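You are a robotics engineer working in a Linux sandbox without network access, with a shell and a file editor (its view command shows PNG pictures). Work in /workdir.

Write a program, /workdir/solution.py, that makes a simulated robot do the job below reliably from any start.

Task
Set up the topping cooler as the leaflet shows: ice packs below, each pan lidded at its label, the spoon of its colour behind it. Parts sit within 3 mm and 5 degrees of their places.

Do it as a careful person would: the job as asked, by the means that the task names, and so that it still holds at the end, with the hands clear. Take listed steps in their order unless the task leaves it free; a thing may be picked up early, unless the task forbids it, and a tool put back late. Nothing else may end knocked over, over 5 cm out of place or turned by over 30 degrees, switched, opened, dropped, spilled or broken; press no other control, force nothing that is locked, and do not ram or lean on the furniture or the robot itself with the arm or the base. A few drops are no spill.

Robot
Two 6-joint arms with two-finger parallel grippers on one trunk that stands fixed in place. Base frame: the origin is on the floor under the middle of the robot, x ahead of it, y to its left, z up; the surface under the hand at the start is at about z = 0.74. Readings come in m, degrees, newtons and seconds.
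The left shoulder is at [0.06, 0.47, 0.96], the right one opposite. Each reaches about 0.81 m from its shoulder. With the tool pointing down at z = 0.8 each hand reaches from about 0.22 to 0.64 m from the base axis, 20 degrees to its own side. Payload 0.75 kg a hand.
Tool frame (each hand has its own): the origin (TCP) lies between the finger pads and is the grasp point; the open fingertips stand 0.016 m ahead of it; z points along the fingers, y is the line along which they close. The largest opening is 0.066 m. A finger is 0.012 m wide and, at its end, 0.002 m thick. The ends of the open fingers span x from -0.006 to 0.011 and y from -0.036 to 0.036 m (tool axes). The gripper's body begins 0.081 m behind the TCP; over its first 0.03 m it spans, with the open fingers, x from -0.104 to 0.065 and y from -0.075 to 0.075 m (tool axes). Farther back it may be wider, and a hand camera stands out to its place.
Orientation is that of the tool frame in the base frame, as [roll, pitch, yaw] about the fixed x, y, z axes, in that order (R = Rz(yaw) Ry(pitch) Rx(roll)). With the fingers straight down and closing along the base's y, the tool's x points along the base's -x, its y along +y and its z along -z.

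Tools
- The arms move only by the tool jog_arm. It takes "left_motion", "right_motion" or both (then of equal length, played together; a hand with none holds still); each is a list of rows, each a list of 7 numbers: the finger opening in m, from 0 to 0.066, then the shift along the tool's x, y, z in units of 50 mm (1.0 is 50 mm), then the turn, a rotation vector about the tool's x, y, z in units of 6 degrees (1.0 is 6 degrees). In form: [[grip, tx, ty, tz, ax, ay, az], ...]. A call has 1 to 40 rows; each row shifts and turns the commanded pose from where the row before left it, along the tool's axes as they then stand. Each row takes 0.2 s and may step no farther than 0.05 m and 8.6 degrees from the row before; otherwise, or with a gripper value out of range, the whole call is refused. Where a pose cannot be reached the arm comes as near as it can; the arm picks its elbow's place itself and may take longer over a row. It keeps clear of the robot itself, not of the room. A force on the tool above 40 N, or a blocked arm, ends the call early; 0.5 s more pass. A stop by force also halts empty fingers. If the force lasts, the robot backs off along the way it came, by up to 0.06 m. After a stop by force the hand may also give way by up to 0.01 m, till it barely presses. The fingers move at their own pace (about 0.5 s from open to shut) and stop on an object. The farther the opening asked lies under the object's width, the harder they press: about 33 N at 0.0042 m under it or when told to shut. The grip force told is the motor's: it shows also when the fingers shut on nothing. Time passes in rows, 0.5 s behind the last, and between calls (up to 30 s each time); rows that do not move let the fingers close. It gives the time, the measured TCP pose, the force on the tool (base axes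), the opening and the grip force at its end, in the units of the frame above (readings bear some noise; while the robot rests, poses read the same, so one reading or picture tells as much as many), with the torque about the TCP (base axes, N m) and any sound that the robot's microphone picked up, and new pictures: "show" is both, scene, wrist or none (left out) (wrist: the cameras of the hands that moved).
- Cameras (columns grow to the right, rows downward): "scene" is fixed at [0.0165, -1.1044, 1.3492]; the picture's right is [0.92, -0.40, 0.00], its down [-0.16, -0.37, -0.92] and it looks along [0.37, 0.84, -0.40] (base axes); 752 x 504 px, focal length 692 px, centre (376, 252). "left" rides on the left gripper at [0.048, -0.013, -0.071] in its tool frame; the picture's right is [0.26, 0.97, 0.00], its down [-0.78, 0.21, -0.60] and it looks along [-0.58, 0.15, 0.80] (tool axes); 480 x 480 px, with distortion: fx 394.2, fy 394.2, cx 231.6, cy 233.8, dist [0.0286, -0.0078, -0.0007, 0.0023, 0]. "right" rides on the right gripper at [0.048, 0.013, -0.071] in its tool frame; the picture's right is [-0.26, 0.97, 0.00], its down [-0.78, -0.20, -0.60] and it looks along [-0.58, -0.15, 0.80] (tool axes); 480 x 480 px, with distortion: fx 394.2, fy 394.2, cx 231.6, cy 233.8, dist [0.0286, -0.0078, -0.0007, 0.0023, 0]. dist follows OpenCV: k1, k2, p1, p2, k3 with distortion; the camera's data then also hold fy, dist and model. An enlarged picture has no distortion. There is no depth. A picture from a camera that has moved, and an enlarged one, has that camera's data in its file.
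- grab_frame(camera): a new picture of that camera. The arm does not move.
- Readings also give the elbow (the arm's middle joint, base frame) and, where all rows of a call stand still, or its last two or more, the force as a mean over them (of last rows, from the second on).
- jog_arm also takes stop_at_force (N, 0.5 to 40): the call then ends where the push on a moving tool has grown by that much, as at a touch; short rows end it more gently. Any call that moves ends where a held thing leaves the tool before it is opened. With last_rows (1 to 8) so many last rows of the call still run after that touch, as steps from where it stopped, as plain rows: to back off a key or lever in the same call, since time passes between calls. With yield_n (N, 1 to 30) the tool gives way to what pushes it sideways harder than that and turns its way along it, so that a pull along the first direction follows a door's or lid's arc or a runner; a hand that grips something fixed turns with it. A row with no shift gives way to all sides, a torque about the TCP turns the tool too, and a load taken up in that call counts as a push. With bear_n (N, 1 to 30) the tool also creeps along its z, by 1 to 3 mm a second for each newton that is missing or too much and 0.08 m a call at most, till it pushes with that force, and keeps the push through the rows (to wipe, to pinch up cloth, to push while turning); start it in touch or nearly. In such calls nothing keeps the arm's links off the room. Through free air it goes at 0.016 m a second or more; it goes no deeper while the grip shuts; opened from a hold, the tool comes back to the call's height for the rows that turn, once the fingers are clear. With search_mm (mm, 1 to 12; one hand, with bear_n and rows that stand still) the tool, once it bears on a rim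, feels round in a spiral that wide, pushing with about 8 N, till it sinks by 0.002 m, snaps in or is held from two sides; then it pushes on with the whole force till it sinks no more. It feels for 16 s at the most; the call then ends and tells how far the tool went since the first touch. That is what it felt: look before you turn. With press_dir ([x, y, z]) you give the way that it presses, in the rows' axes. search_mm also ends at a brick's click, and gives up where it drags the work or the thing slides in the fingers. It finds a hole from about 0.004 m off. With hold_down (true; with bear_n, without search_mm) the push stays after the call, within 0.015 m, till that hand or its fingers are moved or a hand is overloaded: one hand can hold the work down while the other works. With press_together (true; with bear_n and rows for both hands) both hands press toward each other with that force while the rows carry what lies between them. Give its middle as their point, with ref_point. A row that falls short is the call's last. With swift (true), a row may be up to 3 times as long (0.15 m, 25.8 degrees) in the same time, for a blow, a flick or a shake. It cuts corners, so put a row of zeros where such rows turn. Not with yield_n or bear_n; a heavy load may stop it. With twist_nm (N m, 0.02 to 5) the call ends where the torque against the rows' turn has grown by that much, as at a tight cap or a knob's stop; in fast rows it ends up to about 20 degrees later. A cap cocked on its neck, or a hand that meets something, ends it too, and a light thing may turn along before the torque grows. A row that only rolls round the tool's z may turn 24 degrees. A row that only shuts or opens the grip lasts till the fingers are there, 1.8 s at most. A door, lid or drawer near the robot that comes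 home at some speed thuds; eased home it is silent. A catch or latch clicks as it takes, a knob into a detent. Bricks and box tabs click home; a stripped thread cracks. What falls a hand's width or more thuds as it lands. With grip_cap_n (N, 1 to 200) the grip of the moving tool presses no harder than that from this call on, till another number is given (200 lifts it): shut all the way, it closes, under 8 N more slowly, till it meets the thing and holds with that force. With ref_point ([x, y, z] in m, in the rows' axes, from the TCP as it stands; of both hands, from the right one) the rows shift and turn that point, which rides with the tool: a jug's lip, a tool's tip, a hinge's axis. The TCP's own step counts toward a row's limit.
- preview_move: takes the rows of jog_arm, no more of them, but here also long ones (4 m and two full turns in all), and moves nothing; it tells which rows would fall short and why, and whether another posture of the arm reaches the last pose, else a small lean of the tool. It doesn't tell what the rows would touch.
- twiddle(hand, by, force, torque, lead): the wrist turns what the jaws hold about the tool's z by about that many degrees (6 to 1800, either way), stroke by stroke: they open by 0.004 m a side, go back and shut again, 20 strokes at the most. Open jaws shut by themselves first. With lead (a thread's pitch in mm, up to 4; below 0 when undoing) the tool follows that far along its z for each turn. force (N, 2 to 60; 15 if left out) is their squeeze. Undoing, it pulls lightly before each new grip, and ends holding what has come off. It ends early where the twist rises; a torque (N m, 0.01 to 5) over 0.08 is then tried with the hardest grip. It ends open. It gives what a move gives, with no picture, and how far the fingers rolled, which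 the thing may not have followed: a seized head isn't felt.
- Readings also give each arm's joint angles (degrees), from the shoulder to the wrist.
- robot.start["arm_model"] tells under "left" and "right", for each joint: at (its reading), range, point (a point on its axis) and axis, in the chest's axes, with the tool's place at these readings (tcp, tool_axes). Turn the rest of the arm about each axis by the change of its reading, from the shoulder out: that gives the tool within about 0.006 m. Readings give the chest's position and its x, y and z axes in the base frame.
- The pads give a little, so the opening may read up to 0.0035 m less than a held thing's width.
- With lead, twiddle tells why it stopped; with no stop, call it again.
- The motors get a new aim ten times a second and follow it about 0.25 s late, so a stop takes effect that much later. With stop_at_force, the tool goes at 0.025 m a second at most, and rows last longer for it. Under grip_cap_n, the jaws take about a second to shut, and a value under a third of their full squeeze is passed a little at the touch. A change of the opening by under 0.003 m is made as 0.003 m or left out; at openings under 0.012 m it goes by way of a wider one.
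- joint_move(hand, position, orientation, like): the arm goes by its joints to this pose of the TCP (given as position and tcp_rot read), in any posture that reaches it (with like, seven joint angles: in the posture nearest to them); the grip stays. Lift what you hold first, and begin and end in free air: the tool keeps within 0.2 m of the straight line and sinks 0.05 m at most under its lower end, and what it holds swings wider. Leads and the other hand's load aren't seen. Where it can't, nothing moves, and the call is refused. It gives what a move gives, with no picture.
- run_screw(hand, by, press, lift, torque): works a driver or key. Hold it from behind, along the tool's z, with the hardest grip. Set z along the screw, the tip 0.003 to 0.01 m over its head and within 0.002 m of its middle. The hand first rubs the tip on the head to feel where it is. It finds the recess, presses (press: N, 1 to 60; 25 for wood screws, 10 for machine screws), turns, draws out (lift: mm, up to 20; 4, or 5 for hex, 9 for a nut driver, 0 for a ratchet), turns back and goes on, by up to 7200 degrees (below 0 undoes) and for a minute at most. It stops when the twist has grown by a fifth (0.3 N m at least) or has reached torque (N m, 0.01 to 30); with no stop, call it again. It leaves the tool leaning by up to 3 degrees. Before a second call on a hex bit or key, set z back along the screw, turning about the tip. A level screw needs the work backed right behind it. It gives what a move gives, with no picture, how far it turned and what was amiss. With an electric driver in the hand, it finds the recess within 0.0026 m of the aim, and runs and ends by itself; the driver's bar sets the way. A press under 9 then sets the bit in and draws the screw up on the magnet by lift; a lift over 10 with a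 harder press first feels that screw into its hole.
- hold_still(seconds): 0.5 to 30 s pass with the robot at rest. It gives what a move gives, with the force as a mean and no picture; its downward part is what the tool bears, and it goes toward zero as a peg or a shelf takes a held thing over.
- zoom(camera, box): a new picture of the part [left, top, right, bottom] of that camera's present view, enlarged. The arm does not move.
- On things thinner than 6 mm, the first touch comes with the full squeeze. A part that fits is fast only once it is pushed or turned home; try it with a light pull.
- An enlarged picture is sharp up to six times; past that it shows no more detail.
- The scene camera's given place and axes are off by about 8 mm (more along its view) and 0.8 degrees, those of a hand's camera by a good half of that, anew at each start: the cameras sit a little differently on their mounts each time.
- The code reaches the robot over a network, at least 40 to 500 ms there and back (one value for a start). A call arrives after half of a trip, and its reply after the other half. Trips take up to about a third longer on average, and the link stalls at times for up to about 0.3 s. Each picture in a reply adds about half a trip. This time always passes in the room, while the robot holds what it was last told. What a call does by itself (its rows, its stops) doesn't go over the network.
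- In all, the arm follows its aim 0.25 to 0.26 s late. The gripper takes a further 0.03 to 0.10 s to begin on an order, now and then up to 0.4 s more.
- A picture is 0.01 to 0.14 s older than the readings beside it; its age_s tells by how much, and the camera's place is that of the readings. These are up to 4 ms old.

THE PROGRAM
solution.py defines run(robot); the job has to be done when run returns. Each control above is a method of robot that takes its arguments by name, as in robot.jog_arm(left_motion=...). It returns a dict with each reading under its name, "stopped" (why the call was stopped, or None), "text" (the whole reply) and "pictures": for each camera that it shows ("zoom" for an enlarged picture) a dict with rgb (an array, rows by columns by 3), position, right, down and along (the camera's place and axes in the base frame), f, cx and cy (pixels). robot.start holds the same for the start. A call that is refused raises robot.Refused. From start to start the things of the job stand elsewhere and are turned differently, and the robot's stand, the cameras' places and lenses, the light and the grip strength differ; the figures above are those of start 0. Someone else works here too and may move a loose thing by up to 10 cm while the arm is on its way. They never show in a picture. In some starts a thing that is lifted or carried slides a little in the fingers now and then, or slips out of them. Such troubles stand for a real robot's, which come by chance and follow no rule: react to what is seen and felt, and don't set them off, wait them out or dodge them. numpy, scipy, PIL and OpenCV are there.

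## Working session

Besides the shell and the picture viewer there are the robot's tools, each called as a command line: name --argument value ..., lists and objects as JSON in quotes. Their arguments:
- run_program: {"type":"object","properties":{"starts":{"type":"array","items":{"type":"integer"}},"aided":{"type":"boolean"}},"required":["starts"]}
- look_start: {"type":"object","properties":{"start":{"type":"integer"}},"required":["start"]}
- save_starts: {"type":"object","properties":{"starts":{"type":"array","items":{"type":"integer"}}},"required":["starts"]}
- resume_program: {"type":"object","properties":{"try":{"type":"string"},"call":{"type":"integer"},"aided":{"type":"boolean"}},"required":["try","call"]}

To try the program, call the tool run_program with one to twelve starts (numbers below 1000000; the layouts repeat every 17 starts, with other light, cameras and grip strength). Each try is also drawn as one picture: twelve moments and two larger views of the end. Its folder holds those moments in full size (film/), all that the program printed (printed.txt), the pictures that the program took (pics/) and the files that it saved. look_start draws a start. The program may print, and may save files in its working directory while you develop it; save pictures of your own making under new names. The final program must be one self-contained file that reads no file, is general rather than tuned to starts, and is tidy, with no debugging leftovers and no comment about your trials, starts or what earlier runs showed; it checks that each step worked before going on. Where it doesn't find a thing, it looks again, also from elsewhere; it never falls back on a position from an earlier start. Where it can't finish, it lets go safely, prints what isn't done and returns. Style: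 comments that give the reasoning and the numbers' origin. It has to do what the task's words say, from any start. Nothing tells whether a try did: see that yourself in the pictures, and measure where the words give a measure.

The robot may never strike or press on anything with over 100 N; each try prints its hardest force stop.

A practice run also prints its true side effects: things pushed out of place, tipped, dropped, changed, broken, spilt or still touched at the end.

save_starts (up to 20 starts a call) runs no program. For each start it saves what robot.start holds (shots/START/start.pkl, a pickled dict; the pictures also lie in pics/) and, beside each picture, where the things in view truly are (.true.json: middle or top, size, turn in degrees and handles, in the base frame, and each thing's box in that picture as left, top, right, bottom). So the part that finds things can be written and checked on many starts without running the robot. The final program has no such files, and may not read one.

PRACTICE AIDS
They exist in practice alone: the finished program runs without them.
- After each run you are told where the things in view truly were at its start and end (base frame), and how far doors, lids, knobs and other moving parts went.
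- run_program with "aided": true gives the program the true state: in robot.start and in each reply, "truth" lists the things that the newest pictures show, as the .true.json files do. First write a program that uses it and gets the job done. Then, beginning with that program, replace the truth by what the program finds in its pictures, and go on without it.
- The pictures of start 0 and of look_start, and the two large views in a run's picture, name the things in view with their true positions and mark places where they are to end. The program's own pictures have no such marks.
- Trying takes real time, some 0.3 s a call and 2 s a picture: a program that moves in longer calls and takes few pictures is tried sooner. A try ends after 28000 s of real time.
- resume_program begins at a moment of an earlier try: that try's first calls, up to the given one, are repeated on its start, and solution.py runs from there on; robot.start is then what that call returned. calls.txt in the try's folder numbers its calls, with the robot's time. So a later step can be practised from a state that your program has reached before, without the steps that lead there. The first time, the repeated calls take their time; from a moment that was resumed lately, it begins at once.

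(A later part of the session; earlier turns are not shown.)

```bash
            far = min(np.linalg.norm((place @ self.seats[spoon])[:3, 3] - arm.shoulder) for arm in self.world.arms.values())
            worst = max(worst, min([s.cost + s.grip.cost for s in gives], default=50 * far))
        return worst

    def pulls(self, moved, setbacks):
        """(cost, stance, move) for the ways to pull the cooler, which has moved by that much already.

        The task allows 50 mm and 30 degrees, of which 43 and 20 are used.  The cooler slides on its
        corners, 0.145 m from its middle, so a pull off the middle turns it by lever x shift / 0.145^2.
        """
        world, C = self.world, self.cooler.pose()
        obstacles, levers = world.obstacles([self.cooler]), {}
        for stance in Planner(world, self.cooler, setbacks).takes(1000):
            levers.setdefault(tuple(apply(stance.grip.tool, TIPS).round(2)[:2]), stance)
        for (lever, stance), length, angle in itertools.product(levers.items(), (0.02, 0.042), (-50, -25, 0, 25, 50)):
            shift = -length * rot_z(angle * DEG)[:, 0]
            move = pose(shift, rot_z((lever[0] * shift[1] - lever[1] * shift[0]) / 0.145 ** 2))
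            total, yaw = np.linalg.norm((moved @ move)[:2, 3]), abs(yaw_of(moved @ move))
            if (total < 0.043 and yaw < 20 * DEG
                    and world.distances(apply(C @ move, self.cooler.shape.skin), obstacles, floor=False).min() > 0.008):
                yield self.awkwardness(C @ move) + stance.cost / 2 + 20 * total + 3 * yaw, stance, move

    def draw_near(self):
        """The spoon slots lie at the very end of the arms' reach, or beyond it.  While one is too
        awkward, the empty cooler is drawn a little nearer."""
        world, cooler, moved, setbacks = self.world, self.cooler, np.eye(4), []
        for _ in range(6):
            now = self.awkwardness(cooler.pose())
            cost, stance, move = min(self.pulls(moved, setbacks) if now > 6.5 else (), key=lambda p: p[0],
                                     default=(now, None, None))
            if cost >= now:
                return
            try:
                if grasp(world, cooler, stance):
                    before = cooler.pose()
                    try:
                        drag(world, cooler, stance, move)
                        inspect(world, stance.arm, cooler)
                    finally:
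                        moved = moved @ inv(before) @ cooler.pose()
            except Trouble as trouble:
                setbacks.append((stance.joints, 4))
                self.recover(trouble)

    # ---- the parts

    def offset(self, thing):
        """The way from where a part's middle belongs to where it is, and by how much the part is turned."""
        seat, middle = self.cooler.pose() @ self.seats[thing], thing.shape.middle
        turns = (np.eye(4),) if thing.kind == 'spoon' else (np.eye(4), HALF_TURN)
        return apply(thing.pose(), middle) - apply(seat, middle), min(apart(seat @ turn, thing.pose())[1] for turn in turns)

    def base(self, thing):
        """A lid has to suit both the cooler and its pan, so this is how far its pan is off."""
        return self.offset(self.under[thing][0])[0] * (1, 1, 0) if thing.kind == 'lid' else np.zeros(3)

    def seated(self, thing, limit):
        """Is a part within that many mm and 4.5 degrees?  Up to 1.5 mm of height are the cameras' error."""
        way, angle = self.offset(thing)
        way[2] = max(abs(way[2]) - 1.5 * MM, 0)
        distance = max(np.linalg.norm(way), np.linalg.norm(way - self.base(thing)))
        return thing.holder is self.cooler and distance < limit * MM and angle < 4.5 * DEG

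    def bring(self, thing):
        """Take a part and put it down, as often as it takes to have it on its seat.

        Of the task's 3 mm, one is at first kept for the measurement's error and for nudges by later
        parts.  Less for a spoon, which has to lean 2 mm back against its slot.
        """
        world, seat, setbacks = self.world, self.seats[thing], []
        limit, failures = 2.4 if thing.kind == 'spoon' else 1.8, 0
        for attempt in range(40):
            if self.seated(thing, min(limit, LIMIT)):
                return
            if not thing.in_hand():
                failures = 0
            # A part that twice does not go in is set aside and taken anew.
            targets = releases(thing.kind, shifted(self.cooler.pose() @ seat, self.base(thing) / 2)) if failures < 2 else []
            leg = Planner(world, thing, setbacks).plan(targets, patience=5 + attempt)
            stance = leg.give if thing.in_hand() else leg.take
            try:
                if not thing.in_hand():
                    take(world, thing, stance)
                elif leg.final:
                    put(world, thing, stance, self.cooler, seat)
                    setbacks.append((stance.joints, 0.5))
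                    limit += 0.25
                    inspect(world, stance.arm, self.cooler, thing)
                else:
                    put(world, thing, stance)
                    look_at_part(world, stance.arm, thing, 1)
            except Trouble as trouble:
                setbacks.append((stance.joints, 1 if isinstance(trouble, Lost) else 4))
                failures += 1
                self.recover(trouble)
        raise Trouble(f'the {thing.name} could not be seated')

    def unfinished(self):
        return [thing for thing in self.seats if not self.seated(thing, LIMIT)]

    def work(self):
        """Bring each part in its turn, and again if it is pushed off while nothing covers it yet.
        When all are in, each hand has a last look."""
        world, inspectors = self.world, []
        self.draw_near()
        for _ in range(3 * len(self.seats)):
            covered = [t for top, under in self.under.items() if top.holder is self.cooler for t in under]
            wanting = [thing for thing in self.unfinished() if thing not in covered]
            if wanting:
                self.bring(wanting[0])
                inspectors = list(world.arms.values())
            elif inspectors:
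                arm = inspectors.pop()
                try:
                    world.home(world.other(arm))
                    inspect(world, arm, self.cooler)
                except Trouble as trouble:
                    self.recover(trouble)


def run(robot):
    job = Job(robot)
    try:
        job.survey()
        job.work()
    except (Trouble, robot.Refused, ValueError, np.linalg.LinAlgError) as trouble:
        print(f'Giving up: {trouble}')
    job.finish()
    if not job.seats:
        print('Not done: nothing has been put into the cooler')
    elif job.unfinished():
        print('Not done, as they are not in their places:', ', '.join(thing.name for thing in job.unfinished()))
E
python3 - <<'E'
f='/workdir/src/p9b_job.py'
s=open(f).read();i=s.index('class Job:')
t=open('/tmp/job_tail.py').read().replace('def give_up(self):','def finish(self):')
head=s[:i].replace("def match_colours","LIMIT = 2.9     # mm; the task allows 3\n\n\ndef match_colours")
open(f,'w').write(head+t)
def sub(f,a,b):
    s=open(f).read(); assert s.count(a)==1,(f,a); open(f,'w').write(s.replace(a,b))
f='/workdir/src/p7_search.py'
sub(f,'''    pictures the room blurs away, also where it is as dark as the fingers."""
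    mean =''','''    pictures the room blurs away, also where it is as dark as the fingers.  False if they do not show."""
    views = [view for view in views if view.camera == arm.name]
    if not views:
        return False
    mean =''')
sub(f,'''        raise Trouble(f'the {arm.name} fingers do not show in their camera')
    world.belief.fuse(*relation, fit.pose, fit.information)
''','''        return False
    world.belief.fuse(*relation, fit.pose, fit.information)
    return True
''')
f='/workdir/src/p8_plan.py'
sub(f,"    def takes(self):","    def takes(self, count=200):")
sub(f,"self.best(self.stances(T, self.grips, LOOK), True)\n","self.best(self.stances(T, self.grips, LOOK), True, count)\n")
E
grep -n "scene_picture\|job.steps\|\.steps" dev/hooks.py | cut -c1-60
```

```text
26:    keep, job.world.scene_picture = job.world.scene_pictu
27:    p = Saver(open(f'state/{name}.pkl', 'wb')); p.job = j
91:        if s.view is not None and s.job.steps:
118:        if R.job.steps: save_state(R.job, f'pic{R.n:04d}
```

```bash
cd /workdir && ls && ls src dev && wc -l src/* && cat build.sh && cat dev/hooks.py
```

```text
build.sh
dev
pics
runs
shots
solution.py
src
src_013
src_022
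src_023
start0
dev:
bad.sh
base.py
cal.pkl
e1.py
e10.py
e11.py
e2.py
e3.py
e4.py
e5.py
e6.py
e7.py
e8.py
e9.py
err5.pkl
hooks.py
lib.py
m0.png
m1.png
m12.png
m2.png
m3.png
models.py
mont.py
moves.py
o.pkl
o1.txt
o2.txt
plot.py
sum.sh
t1.py
t10.py
t11.py
t12.py
t13.py
t14.py
t15.py
t16.py
t17.py
t18.py
t19.py
t2.py
t20.py
t21.py
t22.py
t23.py
t24.py
t25.py
t26.py
t27.py
t28.py
t29.py
t3.py
t30.py
t31.py
t4.py
t5.py
t6.py
t7.py
t8.py
t9.py
vis.py

src:
p1_geometry.py
p2_shapes.py
p3_belief.py
p4_vision.py
p5_arm.py
p6_world.py
p7_search.py
p8_plan.py
p9a_hands.py
p9b_job.py
   147 src/p1_geometry.py
   225 src/p2_shapes.py
    79 src/p3_belief.py
   169 src/p4_vision.py
   218 src/p5_arm.py
   390 src/p6_world.py
   315 src/p7_search.py
   218 src/p8_plan.py
   266 src/p9a_hands.py
   339 src/p9b_job.py
  2366 total
#!/bin/bash
cd /workdir; if [ -n "$1" ]; then cat src/p[1-9]*.py dev/hooks.py dev/$1.py > solution.py; else cat src/p[1-9]*.py > solution.py; fi


# ======== development hooks (not part of the final program)
cv2.setNumThreads(1)
import pickle, time, sys, os, types, traceback
np.set_printoptions(precision=3, suppress=True, linewidth=170)
LOG = open('log.txt', 'w')
def say(*a):
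    print(*a, file=LOG, flush=True)
log = say
_m = types.ModuleType('soln'); sys.modules['soln'] = _m
for _c in (Job, World, Arm, Thing, Belief, Unknown, Shape, View, Reading, Grip, Stance, Leg):
    _c.__module__ = 'soln'; setattr(_m, _c.__name__, _c)
class Loader(pickle.Unpickler):
    def find_class(s, module, name):
        return globals()[name] if name in ('Job','World','Arm','Thing','Belief','Unknown','Shape','View','Reading','Grip','Stance','Leg') else super().find_class(module, name)
    def persistent_load(s, key): return s.robot if key == 'robot' else SHAPES[key[6:]] if key.startswith('shape:') else [] if key == 'views' else {}
class Saver(pickle.Pickler):
    def persistent_id(s, o):
        if isinstance(o, Recorder): return 'robot'
        if isinstance(o, Shape): return 'shape:' + [k for k, v in SHAPES.items() if v is o][0]
        if o is s.job.views: return 'views'
        if any(o is a.skins for a in s.job.world.arms.values()): return 'skins'
def save_state(job, name):
    os.makedirs('state', exist_ok=True)
    keep, job.world.scene_picture = job.world.scene_picture, None
    p = Saver(open(f'state/{name}.pkl', 'wb')); p.job = job; p.dump(job); job.world.scene_picture = keep
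def _d(s):
    T = s.arm.fk(s.joints); return f"c={s.cost:.1f} tilt={np.arccos(-T[2,2])/DEG:.0f}{'F' if T[2,0]>0 else ''} q={(s.joints/DEG).round().astype(int)}"
_plan = Planner.plan
def plan(self, targets, patience):
    R = self.world.robot; t0 = time.time(); save_state(R.job, f'leg{R.n:04d}')
    leg = _plan(self, targets, patience); a, b = leg.take, leg.give
    say(f"{'leg' if self.thing.in_hand() else 'LEG'} call {R.n} t={R.last['time_s']:.0f} {self.thing.name} {a.arm.name} g={a.grip.cost:.1f} at {a.thing[:3,3]} {_d(a)} -> {'seat' if leg.final else 'spot'} {b.thing[:3,3]} {_d(b)} ({time.time()-t0:.0f}s)")
    return leg
Planner.plan = plan
_fits = []
_fit = World.fit
def fit(self, view, thing, learn=False):
    f = _fit(self, view, thing, learn); _fits.append(f"{view.camera[0]}{f.count}:{f.support:.2f}" if f else view.camera[0] + '-'); return f
World.fit = fit
_measure = measure
def measure(world, views, thing, *doubts):
    old = thing.estimate.value; _fits.clear(); r = _measure(world, views, thing, *doubts)
    if r is not None: say('    see', thing.name, r, *_fits, (between(old, thing.estimate.value) / sigmas(1, 1)).round(1))
    return r
_locate = locate
def locate(world, views, thing, guesses):
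    _fits.clear(); r = _locate(world, views, thing, guesses)
    say('  LOCATE', thing.name, r, thing.pose()[:3, 3], [T[:2, 3].round(2).tolist() for T, _ in guesses], *[f for f in _fits if f[1] != '-'][:24]); return r
_settle, _follow, _trace = World.settle, World.follow, []
def follow(self, arm, path):
    _follow(self, arm, path)
    if _trace: _trace.append(np.linalg.norm(arm.miss(_trace[0], arm.true_joints()), axis=1).max() / MM)
    elif len(path) > 6: say('      move', self.robot.n, arm.name, len(path), (path[-1] / DEG).round(), ((path[-1] - arm.true_joints()) / DEG).round(1))
def settle(self, arm, T, tolerance, tries=8):
    _trace[:] = [T, np.linalg.norm(arm.miss(T, arm.true_joints()), axis=1).max() / MM]
    try: return _settle(self, arm, T, tolerance, tries)
    finally: say('      settle', self.robot.n, np.array(_trace[1:]).round(1), (arm.bias / DEG).round(1)); _trace.clear()
World.settle, World.follow = settle, follow
_seated = Job.seated
def seated(self, thing, seat, tries):
    r = _seated(self, thing, seat, tries)
    if thing.holder is self.cooler:
        d, a = self.error(thing, seat)
        say('  off seat', thing.name, r, round(d / MM, 1), round(a / DEG, 1), (apply(inv(self.cooler.pose()) @ thing.pose(), thing.shape.middle) - apply(seat, thing.shape.middle)).round(4) / MM, 'TRUE', true_error(self, thing, seat))
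    return r
Job.seated = seated
def draw(world, view):
    im = np.clip(view.image, 0, 255).astype(np.uint8)
    for t in world.things:
        if t.kind == 'leaflet': continue
        M = inv(world.camera(view.camera, view.readings)) @ t.pose(view.readings)
        for u in edge_samples(t.shape, view, M, world.visibility(view, t), 5).pixel:
            cv2.circle(im, tuple(u.round().astype(int)), 0, (255, 0, 255) if t.in_hand() else (0, 255, 0), -1)
    return im
class Recorder:
    def __init__(s, robot):
        s.seen = {}; s.r = robot; s.start = robot.start; s.Refused = robot.Refused; s.n = 0; s.file = open('calls.pkl', 'wb'); pickle.dump(robot.start, s.file); s.truth = robot.start.get('truth'); s.last = robot.start; s.job = None; s.view = None
    def watch(s, truth):
        held = [a.load.name for a in s.job.world.arms.values() if a.load] if s.job else []
        for t in truth:
            if t['name'] not in list(NAMES.values()) + ['topping cooler', 'spoon drying stand']: continue
            seen = s.seen.setdefault(t['name'], []); c = np.array(t['centre'])
            k = min(range(len(seen)), key=lambda k: np.linalg.norm(seen[k] - c), default=None)
            far = 9 if k is None else np.linalg.norm(seen[k] - c)
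            if far > 0.004 and len(seen) < {'ice pack': 2, 'topping lid': 3}.get(t['name'], 1): seen.append(c); continue
            if far > 0.004 and not any(NAMES[h] == t['name'] for h in held): say('MOVED', s.n, t['name'], seen[k], c, t['yaw'], t['tilt'])
            seen[k] = c
    def flush(s):
        if s.view is not None and s.job.steps:
            os.makedirs('ov', exist_ok=True)
            cv2.imwrite(f'ov/{s.n:04d}.jpg', draw(s.job.world, s.view)[..., ::-1], [1, 95, cv2.IMWRITE_JPEG_SAMPLING_FACTOR, cv2.IMWRITE_JPEG_SAMPLING_FACTOR_444])
        s.view = None
    def __getattr__(s, name):
        f = getattr(s.r, name)
        def call(**kw):
            s.flush(); s.n += 1
            try: reply = f(**kw)
            except s.Refused as e:
                say('REFUSED', s.n, name, e); pickle.dump((name, kw, None), s.file); raise
            keep = {k: v for k, v in reply.items() if k != 'text' or reply.get('stopped')}
            keep['pictures'] = {c: {**p, 'rgb': cv2.imencode('.png', p['rgb'])[1]} for c, p in (reply.get('pictures') or {}).items()}
            pickle.dump((name, kw, keep), s.file); s.file.flush()
            if reply.get('truth'): s.watch(reply['truth']); s.truth = reply['truth']
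            if 'left_position' in reply: s.last = reply
            if reply.get('stopped'): say('STOPPED', s.n, reply['text'][:300])
            for line in reply['text'].split('\n'):
                if 'sound' in line.lower() or 'heard' in line.lower(): say('SOUND', s.n, line)
            return reply
        return call
    def save(s): s.flush(); s.file.close()
_picture = World.picture
def picture(self, *a, **k):
    view = _picture(self, *a, **k); R = self.robot
    if isinstance(R, Recorder) and R.job:
        R.view = view
        if R.job.steps: save_state(R.job, f'pic{R.n:04d}'); say('   picture', R.n, view.camera)
    return view
World.picture = picture
_print = print
def print(*a, **k):
    if 'file' not in k: say('PRINT', *a)
    _print(*a, **k)
_job_init = Job.__init__
def job_init(self, robot):
    _job_init(self, robot); robot.job = self
Job.__init__ = job_init
plain_run = run
def run(robot):
    R = Recorder(robot); t0 = time.time()
    try: plain_run(R)
    except Exception: print(traceback.format_exc())
    finally: R.save(); say('END', R.n, R.last['time_s'], time.time() - t0)
def resumed(robot, folder, name, body):
    R = Recorder(robot); R.start = pickle.load(open(f'/workdir/runs/{folder}/calls.pkl', 'rb')); R.n = int(name[3:]); R.last = {'time_s': 0}
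    L = Loader(open(f'/workdir/runs/{folder}/state/{name}.pkl', 'rb')); L.robot = R; R.job = L.load(); t0 = time.time()
    try: body(R, R.job, R.job.world)
    except Exception: print(traceback.format_exc())
    finally: R.save(); say('END', R.n, R.last['time_s'], time.time() - t0)
def truth_of(R, word):
    return [(t['centre'], t['yaw'], t['tilt']) for t in R.truth or [] if word in t['name']]
NAMES = {'ice pack': 'ice pack', 'frame': 'pan frame', 'red pan': 'strawberry pan', 'blue pan': 'blueberry pan', 'brown pan': 'chocolate chip pan', 'lid': 'topping lid', 'red spoon': 'red topping spoon', 'blue spoon': 'blue topping spoon', 'brown spoon': 'brown topping spoon'}
_note_truth = Recorder.flush
def flush(s):
    for t in s.truth or []:
        if t['name'] == 'topping cooler': s.__dict__['cooler_truth'] = t
    _note_truth(s)
Recorder.flush = flush
def true_error(job, thing, seat):
    R = job.world.robot; c = R.__dict__.get('cooler_truth')
    if not c: return None
    C = on_table(*c['centre'][:2], (c['yaw'] + 90) * DEG); want = apply(C @ seat, thing.shape.middle)
    ts = [t for t in R.truth or [] if t['name'] == NAMES[thing.name]]
    if not ts: return None
    t = min(ts, key=lambda t: np.linalg.norm(t['centre'] - want))
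    return ((t['centre'] - want) / MM).round(1), t['yaw'], t['tilt']
_drag = drag
def drag(world, thing, stance, shift):
    R = world.robot; say('LEG drag', R.n, thing.pose()[:3, 3], shift, stance.arm.name, _d(stance), R.__dict__.get('cooler_truth')); save_state(R.job, f'leg{R.n:04d}')
    _drag(world, thing, stance, shift); say('LEG dragged', R.n, thing.pose()[:3, 3], yaw_of(thing.pose()) / DEG, truth_of(R, 'cooler'))
```

```bash
cd /workdir && cat src/p1_geometry.py src/p2_shapes.py
```

```text
"""Sets up the topping cooler in the leaflet's order: ice packs, frame, pans, lids, spoons.

The joint readings are off by degrees, while the parts have about a millimetre of play.  So the
program first calibrates both arms on the cooler, and from then on measures every part by fitting
its edges to the pictures: before it is taken, in the fingers, and after it is let go.  Neither arm
reaches all places; a part that has to change hands or grip is set down on a free spot in between.

Lengths are in m and angles in rad, except in the drawings of the parts and the hand (mm).  The
parts' sizes were measured with the cameras; the robot's are those of its description.
"""
import copy
import itertools
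from collections import namedtuple

import cv2
import numpy as np
from scipy.linalg import block_diag
from scipy.ndimage import gaussian_filter, map_coordinates
from scipy.spatial import ConvexHull, cKDTree
from scipy.spatial.transform import Rotation

MM, DEG = 1e-3, np.pi / 180
TABLE = 0.74        # height of the counter
OPEN = 0.066        # widest opening of the fingers
UP = np.array([0.0, 0.0, 1.0])


class Trouble(Exception):
    """A step could not be done; the text says which."""


class Blocked(Trouble):
    """A hand does not get down to where it should."""


class Lost(Trouble):
    """A thing is not where it was thought to be."""

    def __init__(self, thing, how='is not where it was'):
        super().__init__(f'the {thing.name} {how}')
        self.thing = thing


# ---------------------------------------------------------------------------- poses

HALF_TURN = np.diag([-1.0, -1, 1, 1])       # about the upright axis


def pose(position=(0, 0, 0), rotation=np.eye(3)):
    T = np.eye(4)
    T[:3, :3], T[:3, 3] = rotation, position
    return T


def inv(T):
    return pose(-T[:3, :3].T @ T[:3, 3], T[:3, :3].T)


def apply(T, points):
    return np.asarray(points) @ T[:3, :3].T + T[:3, 3]


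def unit(v):
    v = np.asarray(v, float)
    return v / np.maximum(np.linalg.norm(v, axis=-1, keepdims=True), 1e-12)


def rot(vector):
    return cv2.Rodrigues(np.asarray(vector, float))[0]


def rotvec(R):
    return Rotation.from_matrix(R).as_rotvec()


def rot_y(a):
    c, s = np.cos(a), np.sin(a)
    return np.array([[c, 0, s], [0, 1, 0], [-s, 0, c]])


def rot_z(a):
    c, s = np.cos(a), np.sin(a)
    return np.array([[c, -s, 0], [s, c, 0], [0, 0, 1]])


def twist(d):
    """The pose for a shift d[:3] and a turn d[3:]."""
    return pose(d[:3], rot(d[3:]))


def between(A, B):
    """Shift and turn from pose A to pose B, in the axes of A."""
    D = inv(A) @ B
    return np.r_[D[:3, 3], rotvec(D[:3, :3])]


def shifted(T, shift):
    return pose(T[:3, 3] + shift, T[:3, :3])


def on_table(x, y, yaw):
    return pose((x, y, TABLE), rot_z(yaw))


def yaw_of(T):
    return np.arctan2(-T[0, 1], T[1, 1])


def lean(heading, tilt):
    """Tool axes with the fingers down, then leaning by tilt toward heading; they close level."""
    return rot_z(heading) @ rot_y(-tilt) @ np.diag([-1.0, 1, -1])


def sigmas(mm, degrees):
    """Six standard deviations from mm and degrees (each one number or three)."""
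    return np.r_[np.ones(3) * mm * MM, np.ones(3) * degrees * DEG]


def box_distance(points, boxes):
    """Signed distance of each point from the nearest of the boxes [[low, high], ...]."""
    d = np.abs(points[:, None] - boxes.mean(1)) - (boxes[:, 1] - boxes[:, 0]) / 2
    return (np.linalg.norm(np.maximum(d, 0), axis=2) + np.minimum(d.max(2), 0)).min(1)


def behind_boxes(points, eye, boxes, grow):
    """Which points are hidden from the eye by the boxes, each grown by that much."""
    boxes = boxes[((boxes[:, 1] - boxes[:, 0]) > -2 * grow).all(1)]
    ray = (eye - points)[:, None]
    ray[np.abs(ray) < 1e-9] = 1e-9
    a, b = (boxes[:, 0] - grow - points[:, None]) / ray, (boxes[:, 1] + grow - points[:, None]) / ray
    enter, leave = np.minimum(a, b).max(2), np.maximum(a, b).min(2)
    return ((enter < leave) & (leave > 0) & (enter < 1)).any(1)


def corners(low, high):
    return np.array(list(itertools.product(*zip(low, high))), float).reshape(2, 2, 2, 3)


def skin(block, spacing):
    """Points on the faces of a block that is given by its 2 x 2 x 2 corners."""
    counts = [int(np.linalg.norm(np.diff(block, axis=k), axis=-1).max() / spacing) + 2 for k in range(3)]
    t = np.stack(np.meshgrid(*[np.linspace(0, 1, n) for n in counts]), -1).reshape(-1, 3)
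    t = t[((t == 0) | (t == 1)).any(1)]
    w = np.stack([1 - t, t], -1)
    return np.einsum('ni,nj,nk,ijkx->nx', w[:, 0], w[:, 1], w[:, 2], block)


# ---------------------------------------------------------------------------- drawings of the parts

# How the colour just inside an edge differs from that just outside, as a direction in RGB.
ANY, LIGHT, DARK, PALE, CYAN = (0, 0, 0), (1, 1, 1), (-1, -1, -1), (0.2, 0.5, 1), (-1, 0.2, 0.6)
PITCH = 79          # mm from one label, pan or spoon slot to the next
WELL = -14          # mm from the cooler's middle to the middle of its well
SLOTS = 76          # mm from the cooler's middle back to the spoon slots
FLOOR, SLOT_FLOOR, LEDGE, RIM = 12, 16, 58, 72      # heights in the cooler, mm


class Shape:
    """A part's straight edges (for the cameras) and solid boxes (for hiding and for clearance).

    The origin is the middle of the part's underside.  Each edge has the normals of its two faces,
    and shows as 'outline', 'crease', 'both', or as a 'mark' painted on the first face.
    """

    def __init__(self, roundness=0.4):
        self.roundness = roundness * MM     # how far the edges lie inside the boxes
        self.edges, self.boxes = [], []

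    def edge(self, a, b, face, side, show='outline', radius=0, tint=ANY):
        self.edges.append((np.multiply(a, MM), np.multiply(b, MM), unit(face), unit(side),
                           show, radius * MM, unit(tint)))

    def ring(self, x, y, hx, hy, z, up=1, out=1, cut=1, sides='xXyY', slope=0, bevel=0, **kind):
        """Level edges of a rectangle, of a top or underside (up), of a block or a hole (out)."""
        for name in sides:
            s = 1 if name.isupper() else -1
            if name in 'xX':
                a, b, n = (x + s * hx, y - hy + cut, z), (x + s * hx, y + hy - cut, z), (s, 0, 0)
            else:
                a, b, n = (x - hx + cut, y + s * hy, z), (x + hx - cut, y + s * hy, z), (0, s, 0)
            n = np.multiply(n, out)
            self.edge(a, b, up * UP + bevel * n, n + slope * up * UP, **kind)

    def posts(self, x, y, hx, hy, low, high, radius=0, ends=(-1, 1), **kind):
        """Upright edges of a block."""
        for a, b in itertools.product(ends, (-1, 1)):
            foot = (x + a * (hx - radius), y + b * (hy - radius))
            self.edge((*foot, low), (*foot, high), (a, 0, 0), (0, b, 0), radius=radius, **kind)

    def hull(self, points):
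        """The edges of a faceted convex body."""
        hull = ConvexHull(points)
        normals = hull.equations[:, :3]
        for i, k in itertools.product(range(len(normals)), range(3)):
            j = hull.neighbors[i, k]
            if i < j and normals[i] @ normals[j] < np.cos(3 * DEG):
                self.edge(*hull.points[np.delete(hull.simplices[i], k)], normals[i], normals[j])

    def box(self, x, y, hx, hy, low, high):
        self.boxes.append(np.array([[x - hx, y - hy, low], [x + hx, y + hy, high]]) * MM)

    def done(self):
        self.a, self.b, self.face, self.side, self.show, self.radius, self.tint = map(np.array, zip(*self.edges))
        self.boxes = np.array(self.boxes).reshape(-1, 2, 3)
        if len(self.boxes):
            self.bounds = np.array([self.boxes[:, 0].min(0), self.boxes[:, 1].max(0)])
            self.middle = self.bounds.mean(0)
            half = self.bounds[1] - self.middle
            self.size = 2 * np.linalg.norm(half)
            self.reach = np.sqrt(half @ half - half ** 2)       # of its corners from each of its axes
            self.corners = corners(*self.bounds).reshape(8, 3)
            self.skin = np.concatenate([skin(corners(*b), 14 * MM) for b in self.boxes])
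        return self


def draw_cooler():
    """The labels face -x."""
    s = Shape()
    s.ring(WELL, 0, 76, 131, RIM, cut=8, sides='xyY', tint=DARK)
    s.ring(WELL, 0, 76, 131, RIM, cut=8, sides='xyY', show='crease', tint=LIGHT)
    s.ring(WELL, 0, 68, 123, RIM, out=-1, cut=6, tint=LIGHT)
    s.ring(WELL, 0, 66, 121, RIM - 2, out=-1, cut=6, show='crease', tint=LIGHT, bevel=1)
    s.ring(WELL, 0, 60, 115, LEDGE, out=-1, cut=8, show='both', tint=LIGHT)
    s.ring(WELL, 0, 72.7, 127.7, 0, up=-1, cut=8, sides='xyY', slope=-0.3, tint=DARK)
    s.posts(WELL, 0, 76, 131, 12, 70, radius=6, tint=DARK)
    s.ring(SLOTS, 0, 14, 110, RIM, sides='XyY', cut=2, tint=DARK)
    s.posts(SLOTS, 0, 14, 110, 2, 70, ends=(1,), tint=DARK)
    for y in (-PITCH, 0, PITCH):
        s.ring(SLOTS, y, 6.6, 14.6, RIM, out=-1, show='both', tint=LIGHT)
        # A label is 70 x 35 with a white field of 66.5 x 14.4.
        for (w, h, tint), k in itertools.product(((35, 17.5, ANY), (33.2, 7.2, LIGHT)), (-1, 1)):
            x, z = -90.7, 44.8
            s.edge((x, y - w + 1, z + k * h), (x, y + w - 1, z + k * h), (-1, 0, 0), (0, 0, k), 'mark', tint=tint)
            s.edge((x, y + k * w, z - h + 1), (x, y + k * w, z + h - 1), (-1, 0, 0), (0, k, 0), 'mark', tint=tint)
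    ribs = [(WELL + a * 31.5, b * 58, 3, 40) for a in (-1, 1) for b in (-1, 1)] + [(WELL, 0, 30, 4)]
    for x, y, hx, hy in ribs:
        s.ring(x, y, hx - 1.5, hy - 1.5, FLOOR + 6, slope=1, cut=0.5, tint=LIGHT)
        s.ring(x, y, hx, hy, FLOOR + 4, bevel=1, cut=0.5, show='both', tint=LIGHT)
        s.box(x, y, hx, hy, FLOOR, FLOOR + 6)
    for k in (-1, 1):
        s.box(WELL + k * 71.5, 0, 4.5, 131, 10, RIM)
        s.box(WELL, k * 126.5, 76, 4.5, 10, RIM)
        s.box(WELL + k * 66.5, 0, 6.5, 128, 0, LEDGE)
        s.box(WELL, k * 121.5, 73, 6.5, 0, LEDGE)
    s.box(SLOTS, 0, 14, 110, 0, RIM)
    s.box(WELL, 0, 73, 128, 0, FLOOR)
    return s.done()


def draw_ice():
    s = Shape(roundness=2)
    s.ring(0, 0, 48.5, 23, 16, cut=2, radius=4, tint=CYAN)
    s.ring(0, 0, 48.5, 23, 4, up=-1, cut=2, radius=4, tint=CYAN)
    s.posts(0, 0, 52.5, 27, 4, 16, radius=5, tint=CYAN)
    s.box(0, 0, 52.5, 27, 0, 20)
    return s.done()


def draw_frame():
    s = Shape()
    s.ring(0, 0, 120, 65, 12, show='both')
    s.ring(0, 0, 120, 65, 0, up=-1)
    s.posts(0, 0, 120, 65, 1, 11)
    for x in (-PITCH, 0, PITCH):
        s.ring(x, 0, 25.4, 51.4, 12, out=-1, show='both')
        s.ring(x, 0, 25.4, 51.4, 0, up=-1, out=-1)
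    for k in (-1, 1):
        s.box(0, k * 58.2, 120, 6.8, 0, 12)
        s.box(k * 112.2, 0, 7.8, 65, 0, 12)
        s.box(k * PITCH / 2, 0, 14.1, 65, 0, 12)
    return s.done()


def draw_pan():
    """A coloured collar, which rests on the frame, over a white tub."""
    s = Shape(roundness=1.6)
    s.ring(0, 0, 55, 29, 60, cut=5, show='both')
    s.ring(0, 0, 52.6, 27, 60, out=-1, cut=4, tint=LIGHT)
    s.ring(0, 0, 55, 29, 34, up=-1, cut=5)
    s.posts(0, 0, 55, 29, 36, 58, radius=5)
    s.posts(0, 0, 50, 24, 12, 32, radius=3)
    s.ring(0, 0, 48, 22, 0, up=-1, slope=-0.3, cut=5, tint=LIGHT)
    s.box(0, 0, 55, 29, 34, 60)
    s.box(0, 0, 50, 24, 0, 36)
    return s.done()


def draw_lid():
    """A milky plate with a skirt below, which goes into the pan, and a white knob."""
    s = Shape(roundness=1.5)
    s.ring(0, 0, 55, 29, 10, cut=5, tint=PALE)
    s.ring(0, 0, 55, 29, 6, up=-1, cut=5, tint=PALE)
    s.ring(0, 0, 16, 7, 26, cut=3, show='both', tint=LIGHT)
    s.posts(0, 0, 16, 7, 11, 24, radius=3.5)
    s.ring(0, 0, 16, 7, 10, up=-1, cut=3)
    s.box(0, 0, 55, 29, 6, 10)
    s.box(0, 0, 50, 24, 0, 6)
    s.box(0, 0, 16, 7, 10, 26)
    return s.done()


def draw_spoon():
    """Standing on the tip of its oval bowl, which is open toward -x; the handle has cut corners."""
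    s = Shape(roundness=1.5)
    sections = ((2.8, 4.5, 130), (4.9, 6.8, 126), (4.8, 5.75, 49.3), (2.1, 2.6, 37.7))
    s.hull([(a * u * x, b * v * y, z) for x, y, z in sections for a in (-1, 1) for b in (-1, 1)
            for u, v in ((1, 0.8), (0.8, 1))])
    s.hull([(x, 13.1 * size * np.sin(a), 20 - 20.2 * size * np.cos(a))
            for x, size in ((-5.1, 1), (0.9, 0.85), (4.9, 0.39)) for a in np.arange(16) * np.pi / 8])
    s.box(0, 0, 4.9, 6.4, 44, 130)
    s.box(-3.7, 0, 1.4, 13, 0, 40)
    return s.done()


def draw_stand():
    s = Shape()
    s.ring(0, 0, 60.2, 20.2, 50, tint=PALE)
    s.posts(0, 0, 60.2, 20.2, 7, 49, tint=PALE)
    s.ring(0, 0, 65, 28, 0, up=-1)
    s.ring(0, 0, 65, 28, 5)
    for x in (-45, 0, 45):
        s.ring(x, 0, 6.6, 14.4, 50, out=-1, show='both', tint=LIGHT)
    s.box(0, 0, 60, 20, 0, 50)
    s.box(0, 0, 65, 28, 0, 5)
    return s.done()


def draw_leaflet():
    """A board that faces -x and leans back; for clearance it is a flight of steps."""
    s = Shape(roundness=40)
    foot, top = np.array([-95.0, 0, 3]), np.array([49.0, 0, 273])
    slant, half = top - foot, np.array([0, 210, 0])
    face = np.cross(slant, half)
    s.edge(foot - half, foot + half, face, -slant, 'mark', tint=PALE)
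    s.edge(top - half, top + half, face, slant, 'mark')
    for k in (-1, 1):
        s.edge(foot + k * half, top + k * half, face, k * half, 'mark', tint=PALE)
    for t in np.arange(12) / 12:
        x = foot[0] + t * slant[0]
        s.box((x + 97) / 2, 0, (97 - x) / 2, 210, 0, (t + 1 / 12) * top[2])
    return s.done()


def finger_point(side, opening, depth, across, outer):
    """A point (mm, tool axes) on a long edge of a finger, depth mm behind its tip.

    The tips stand 16 mm ahead of the TCP.  The tapers are those of the fingers' outlines in the
    hand cameras.
    """
    width = 4.9 + depth * (0.228 if outer else 0.337)
    thickness = 2.55 + 0.365 * min(depth, 52) if outer else 0.089 * depth
    return np.array([2.25 + across * width, side * (opening / MM / 2 + 0.17 + thickness), 16 - depth])


def draw_fingers(opening):
    """The three edges of each finger that make its outline in its own hand's camera."""
    s = Shape()
    for side in (-1, 1):
        def at(*where):
            return finger_point(side, opening, *where)
        facing = (1, 0, -1)
        s.edge(at(2, -1, False), at(45, -1, False), facing, (0, -side, 0), 'mark', tint=DARK)
        s.edge(at(2, 1, True), at(28, 1, True), facing, (1, side, 1), 'mark', tint=DARK)
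        s.edge(at(0, -0.8, False), at(0, 0.8, False), facing, (0, -side, 1), 'mark', tint=DARK)
    return s.done()


# In the order in which they rest on each other.
SHAPES = {'leaflet': draw_leaflet(), 'stand': draw_stand(), 'cooler': draw_cooler(), 'ice pack': draw_ice(),
          'frame': draw_frame(), 'pan': draw_pan(), 'lid': draw_lid(), 'spoon': draw_spoon()}
```

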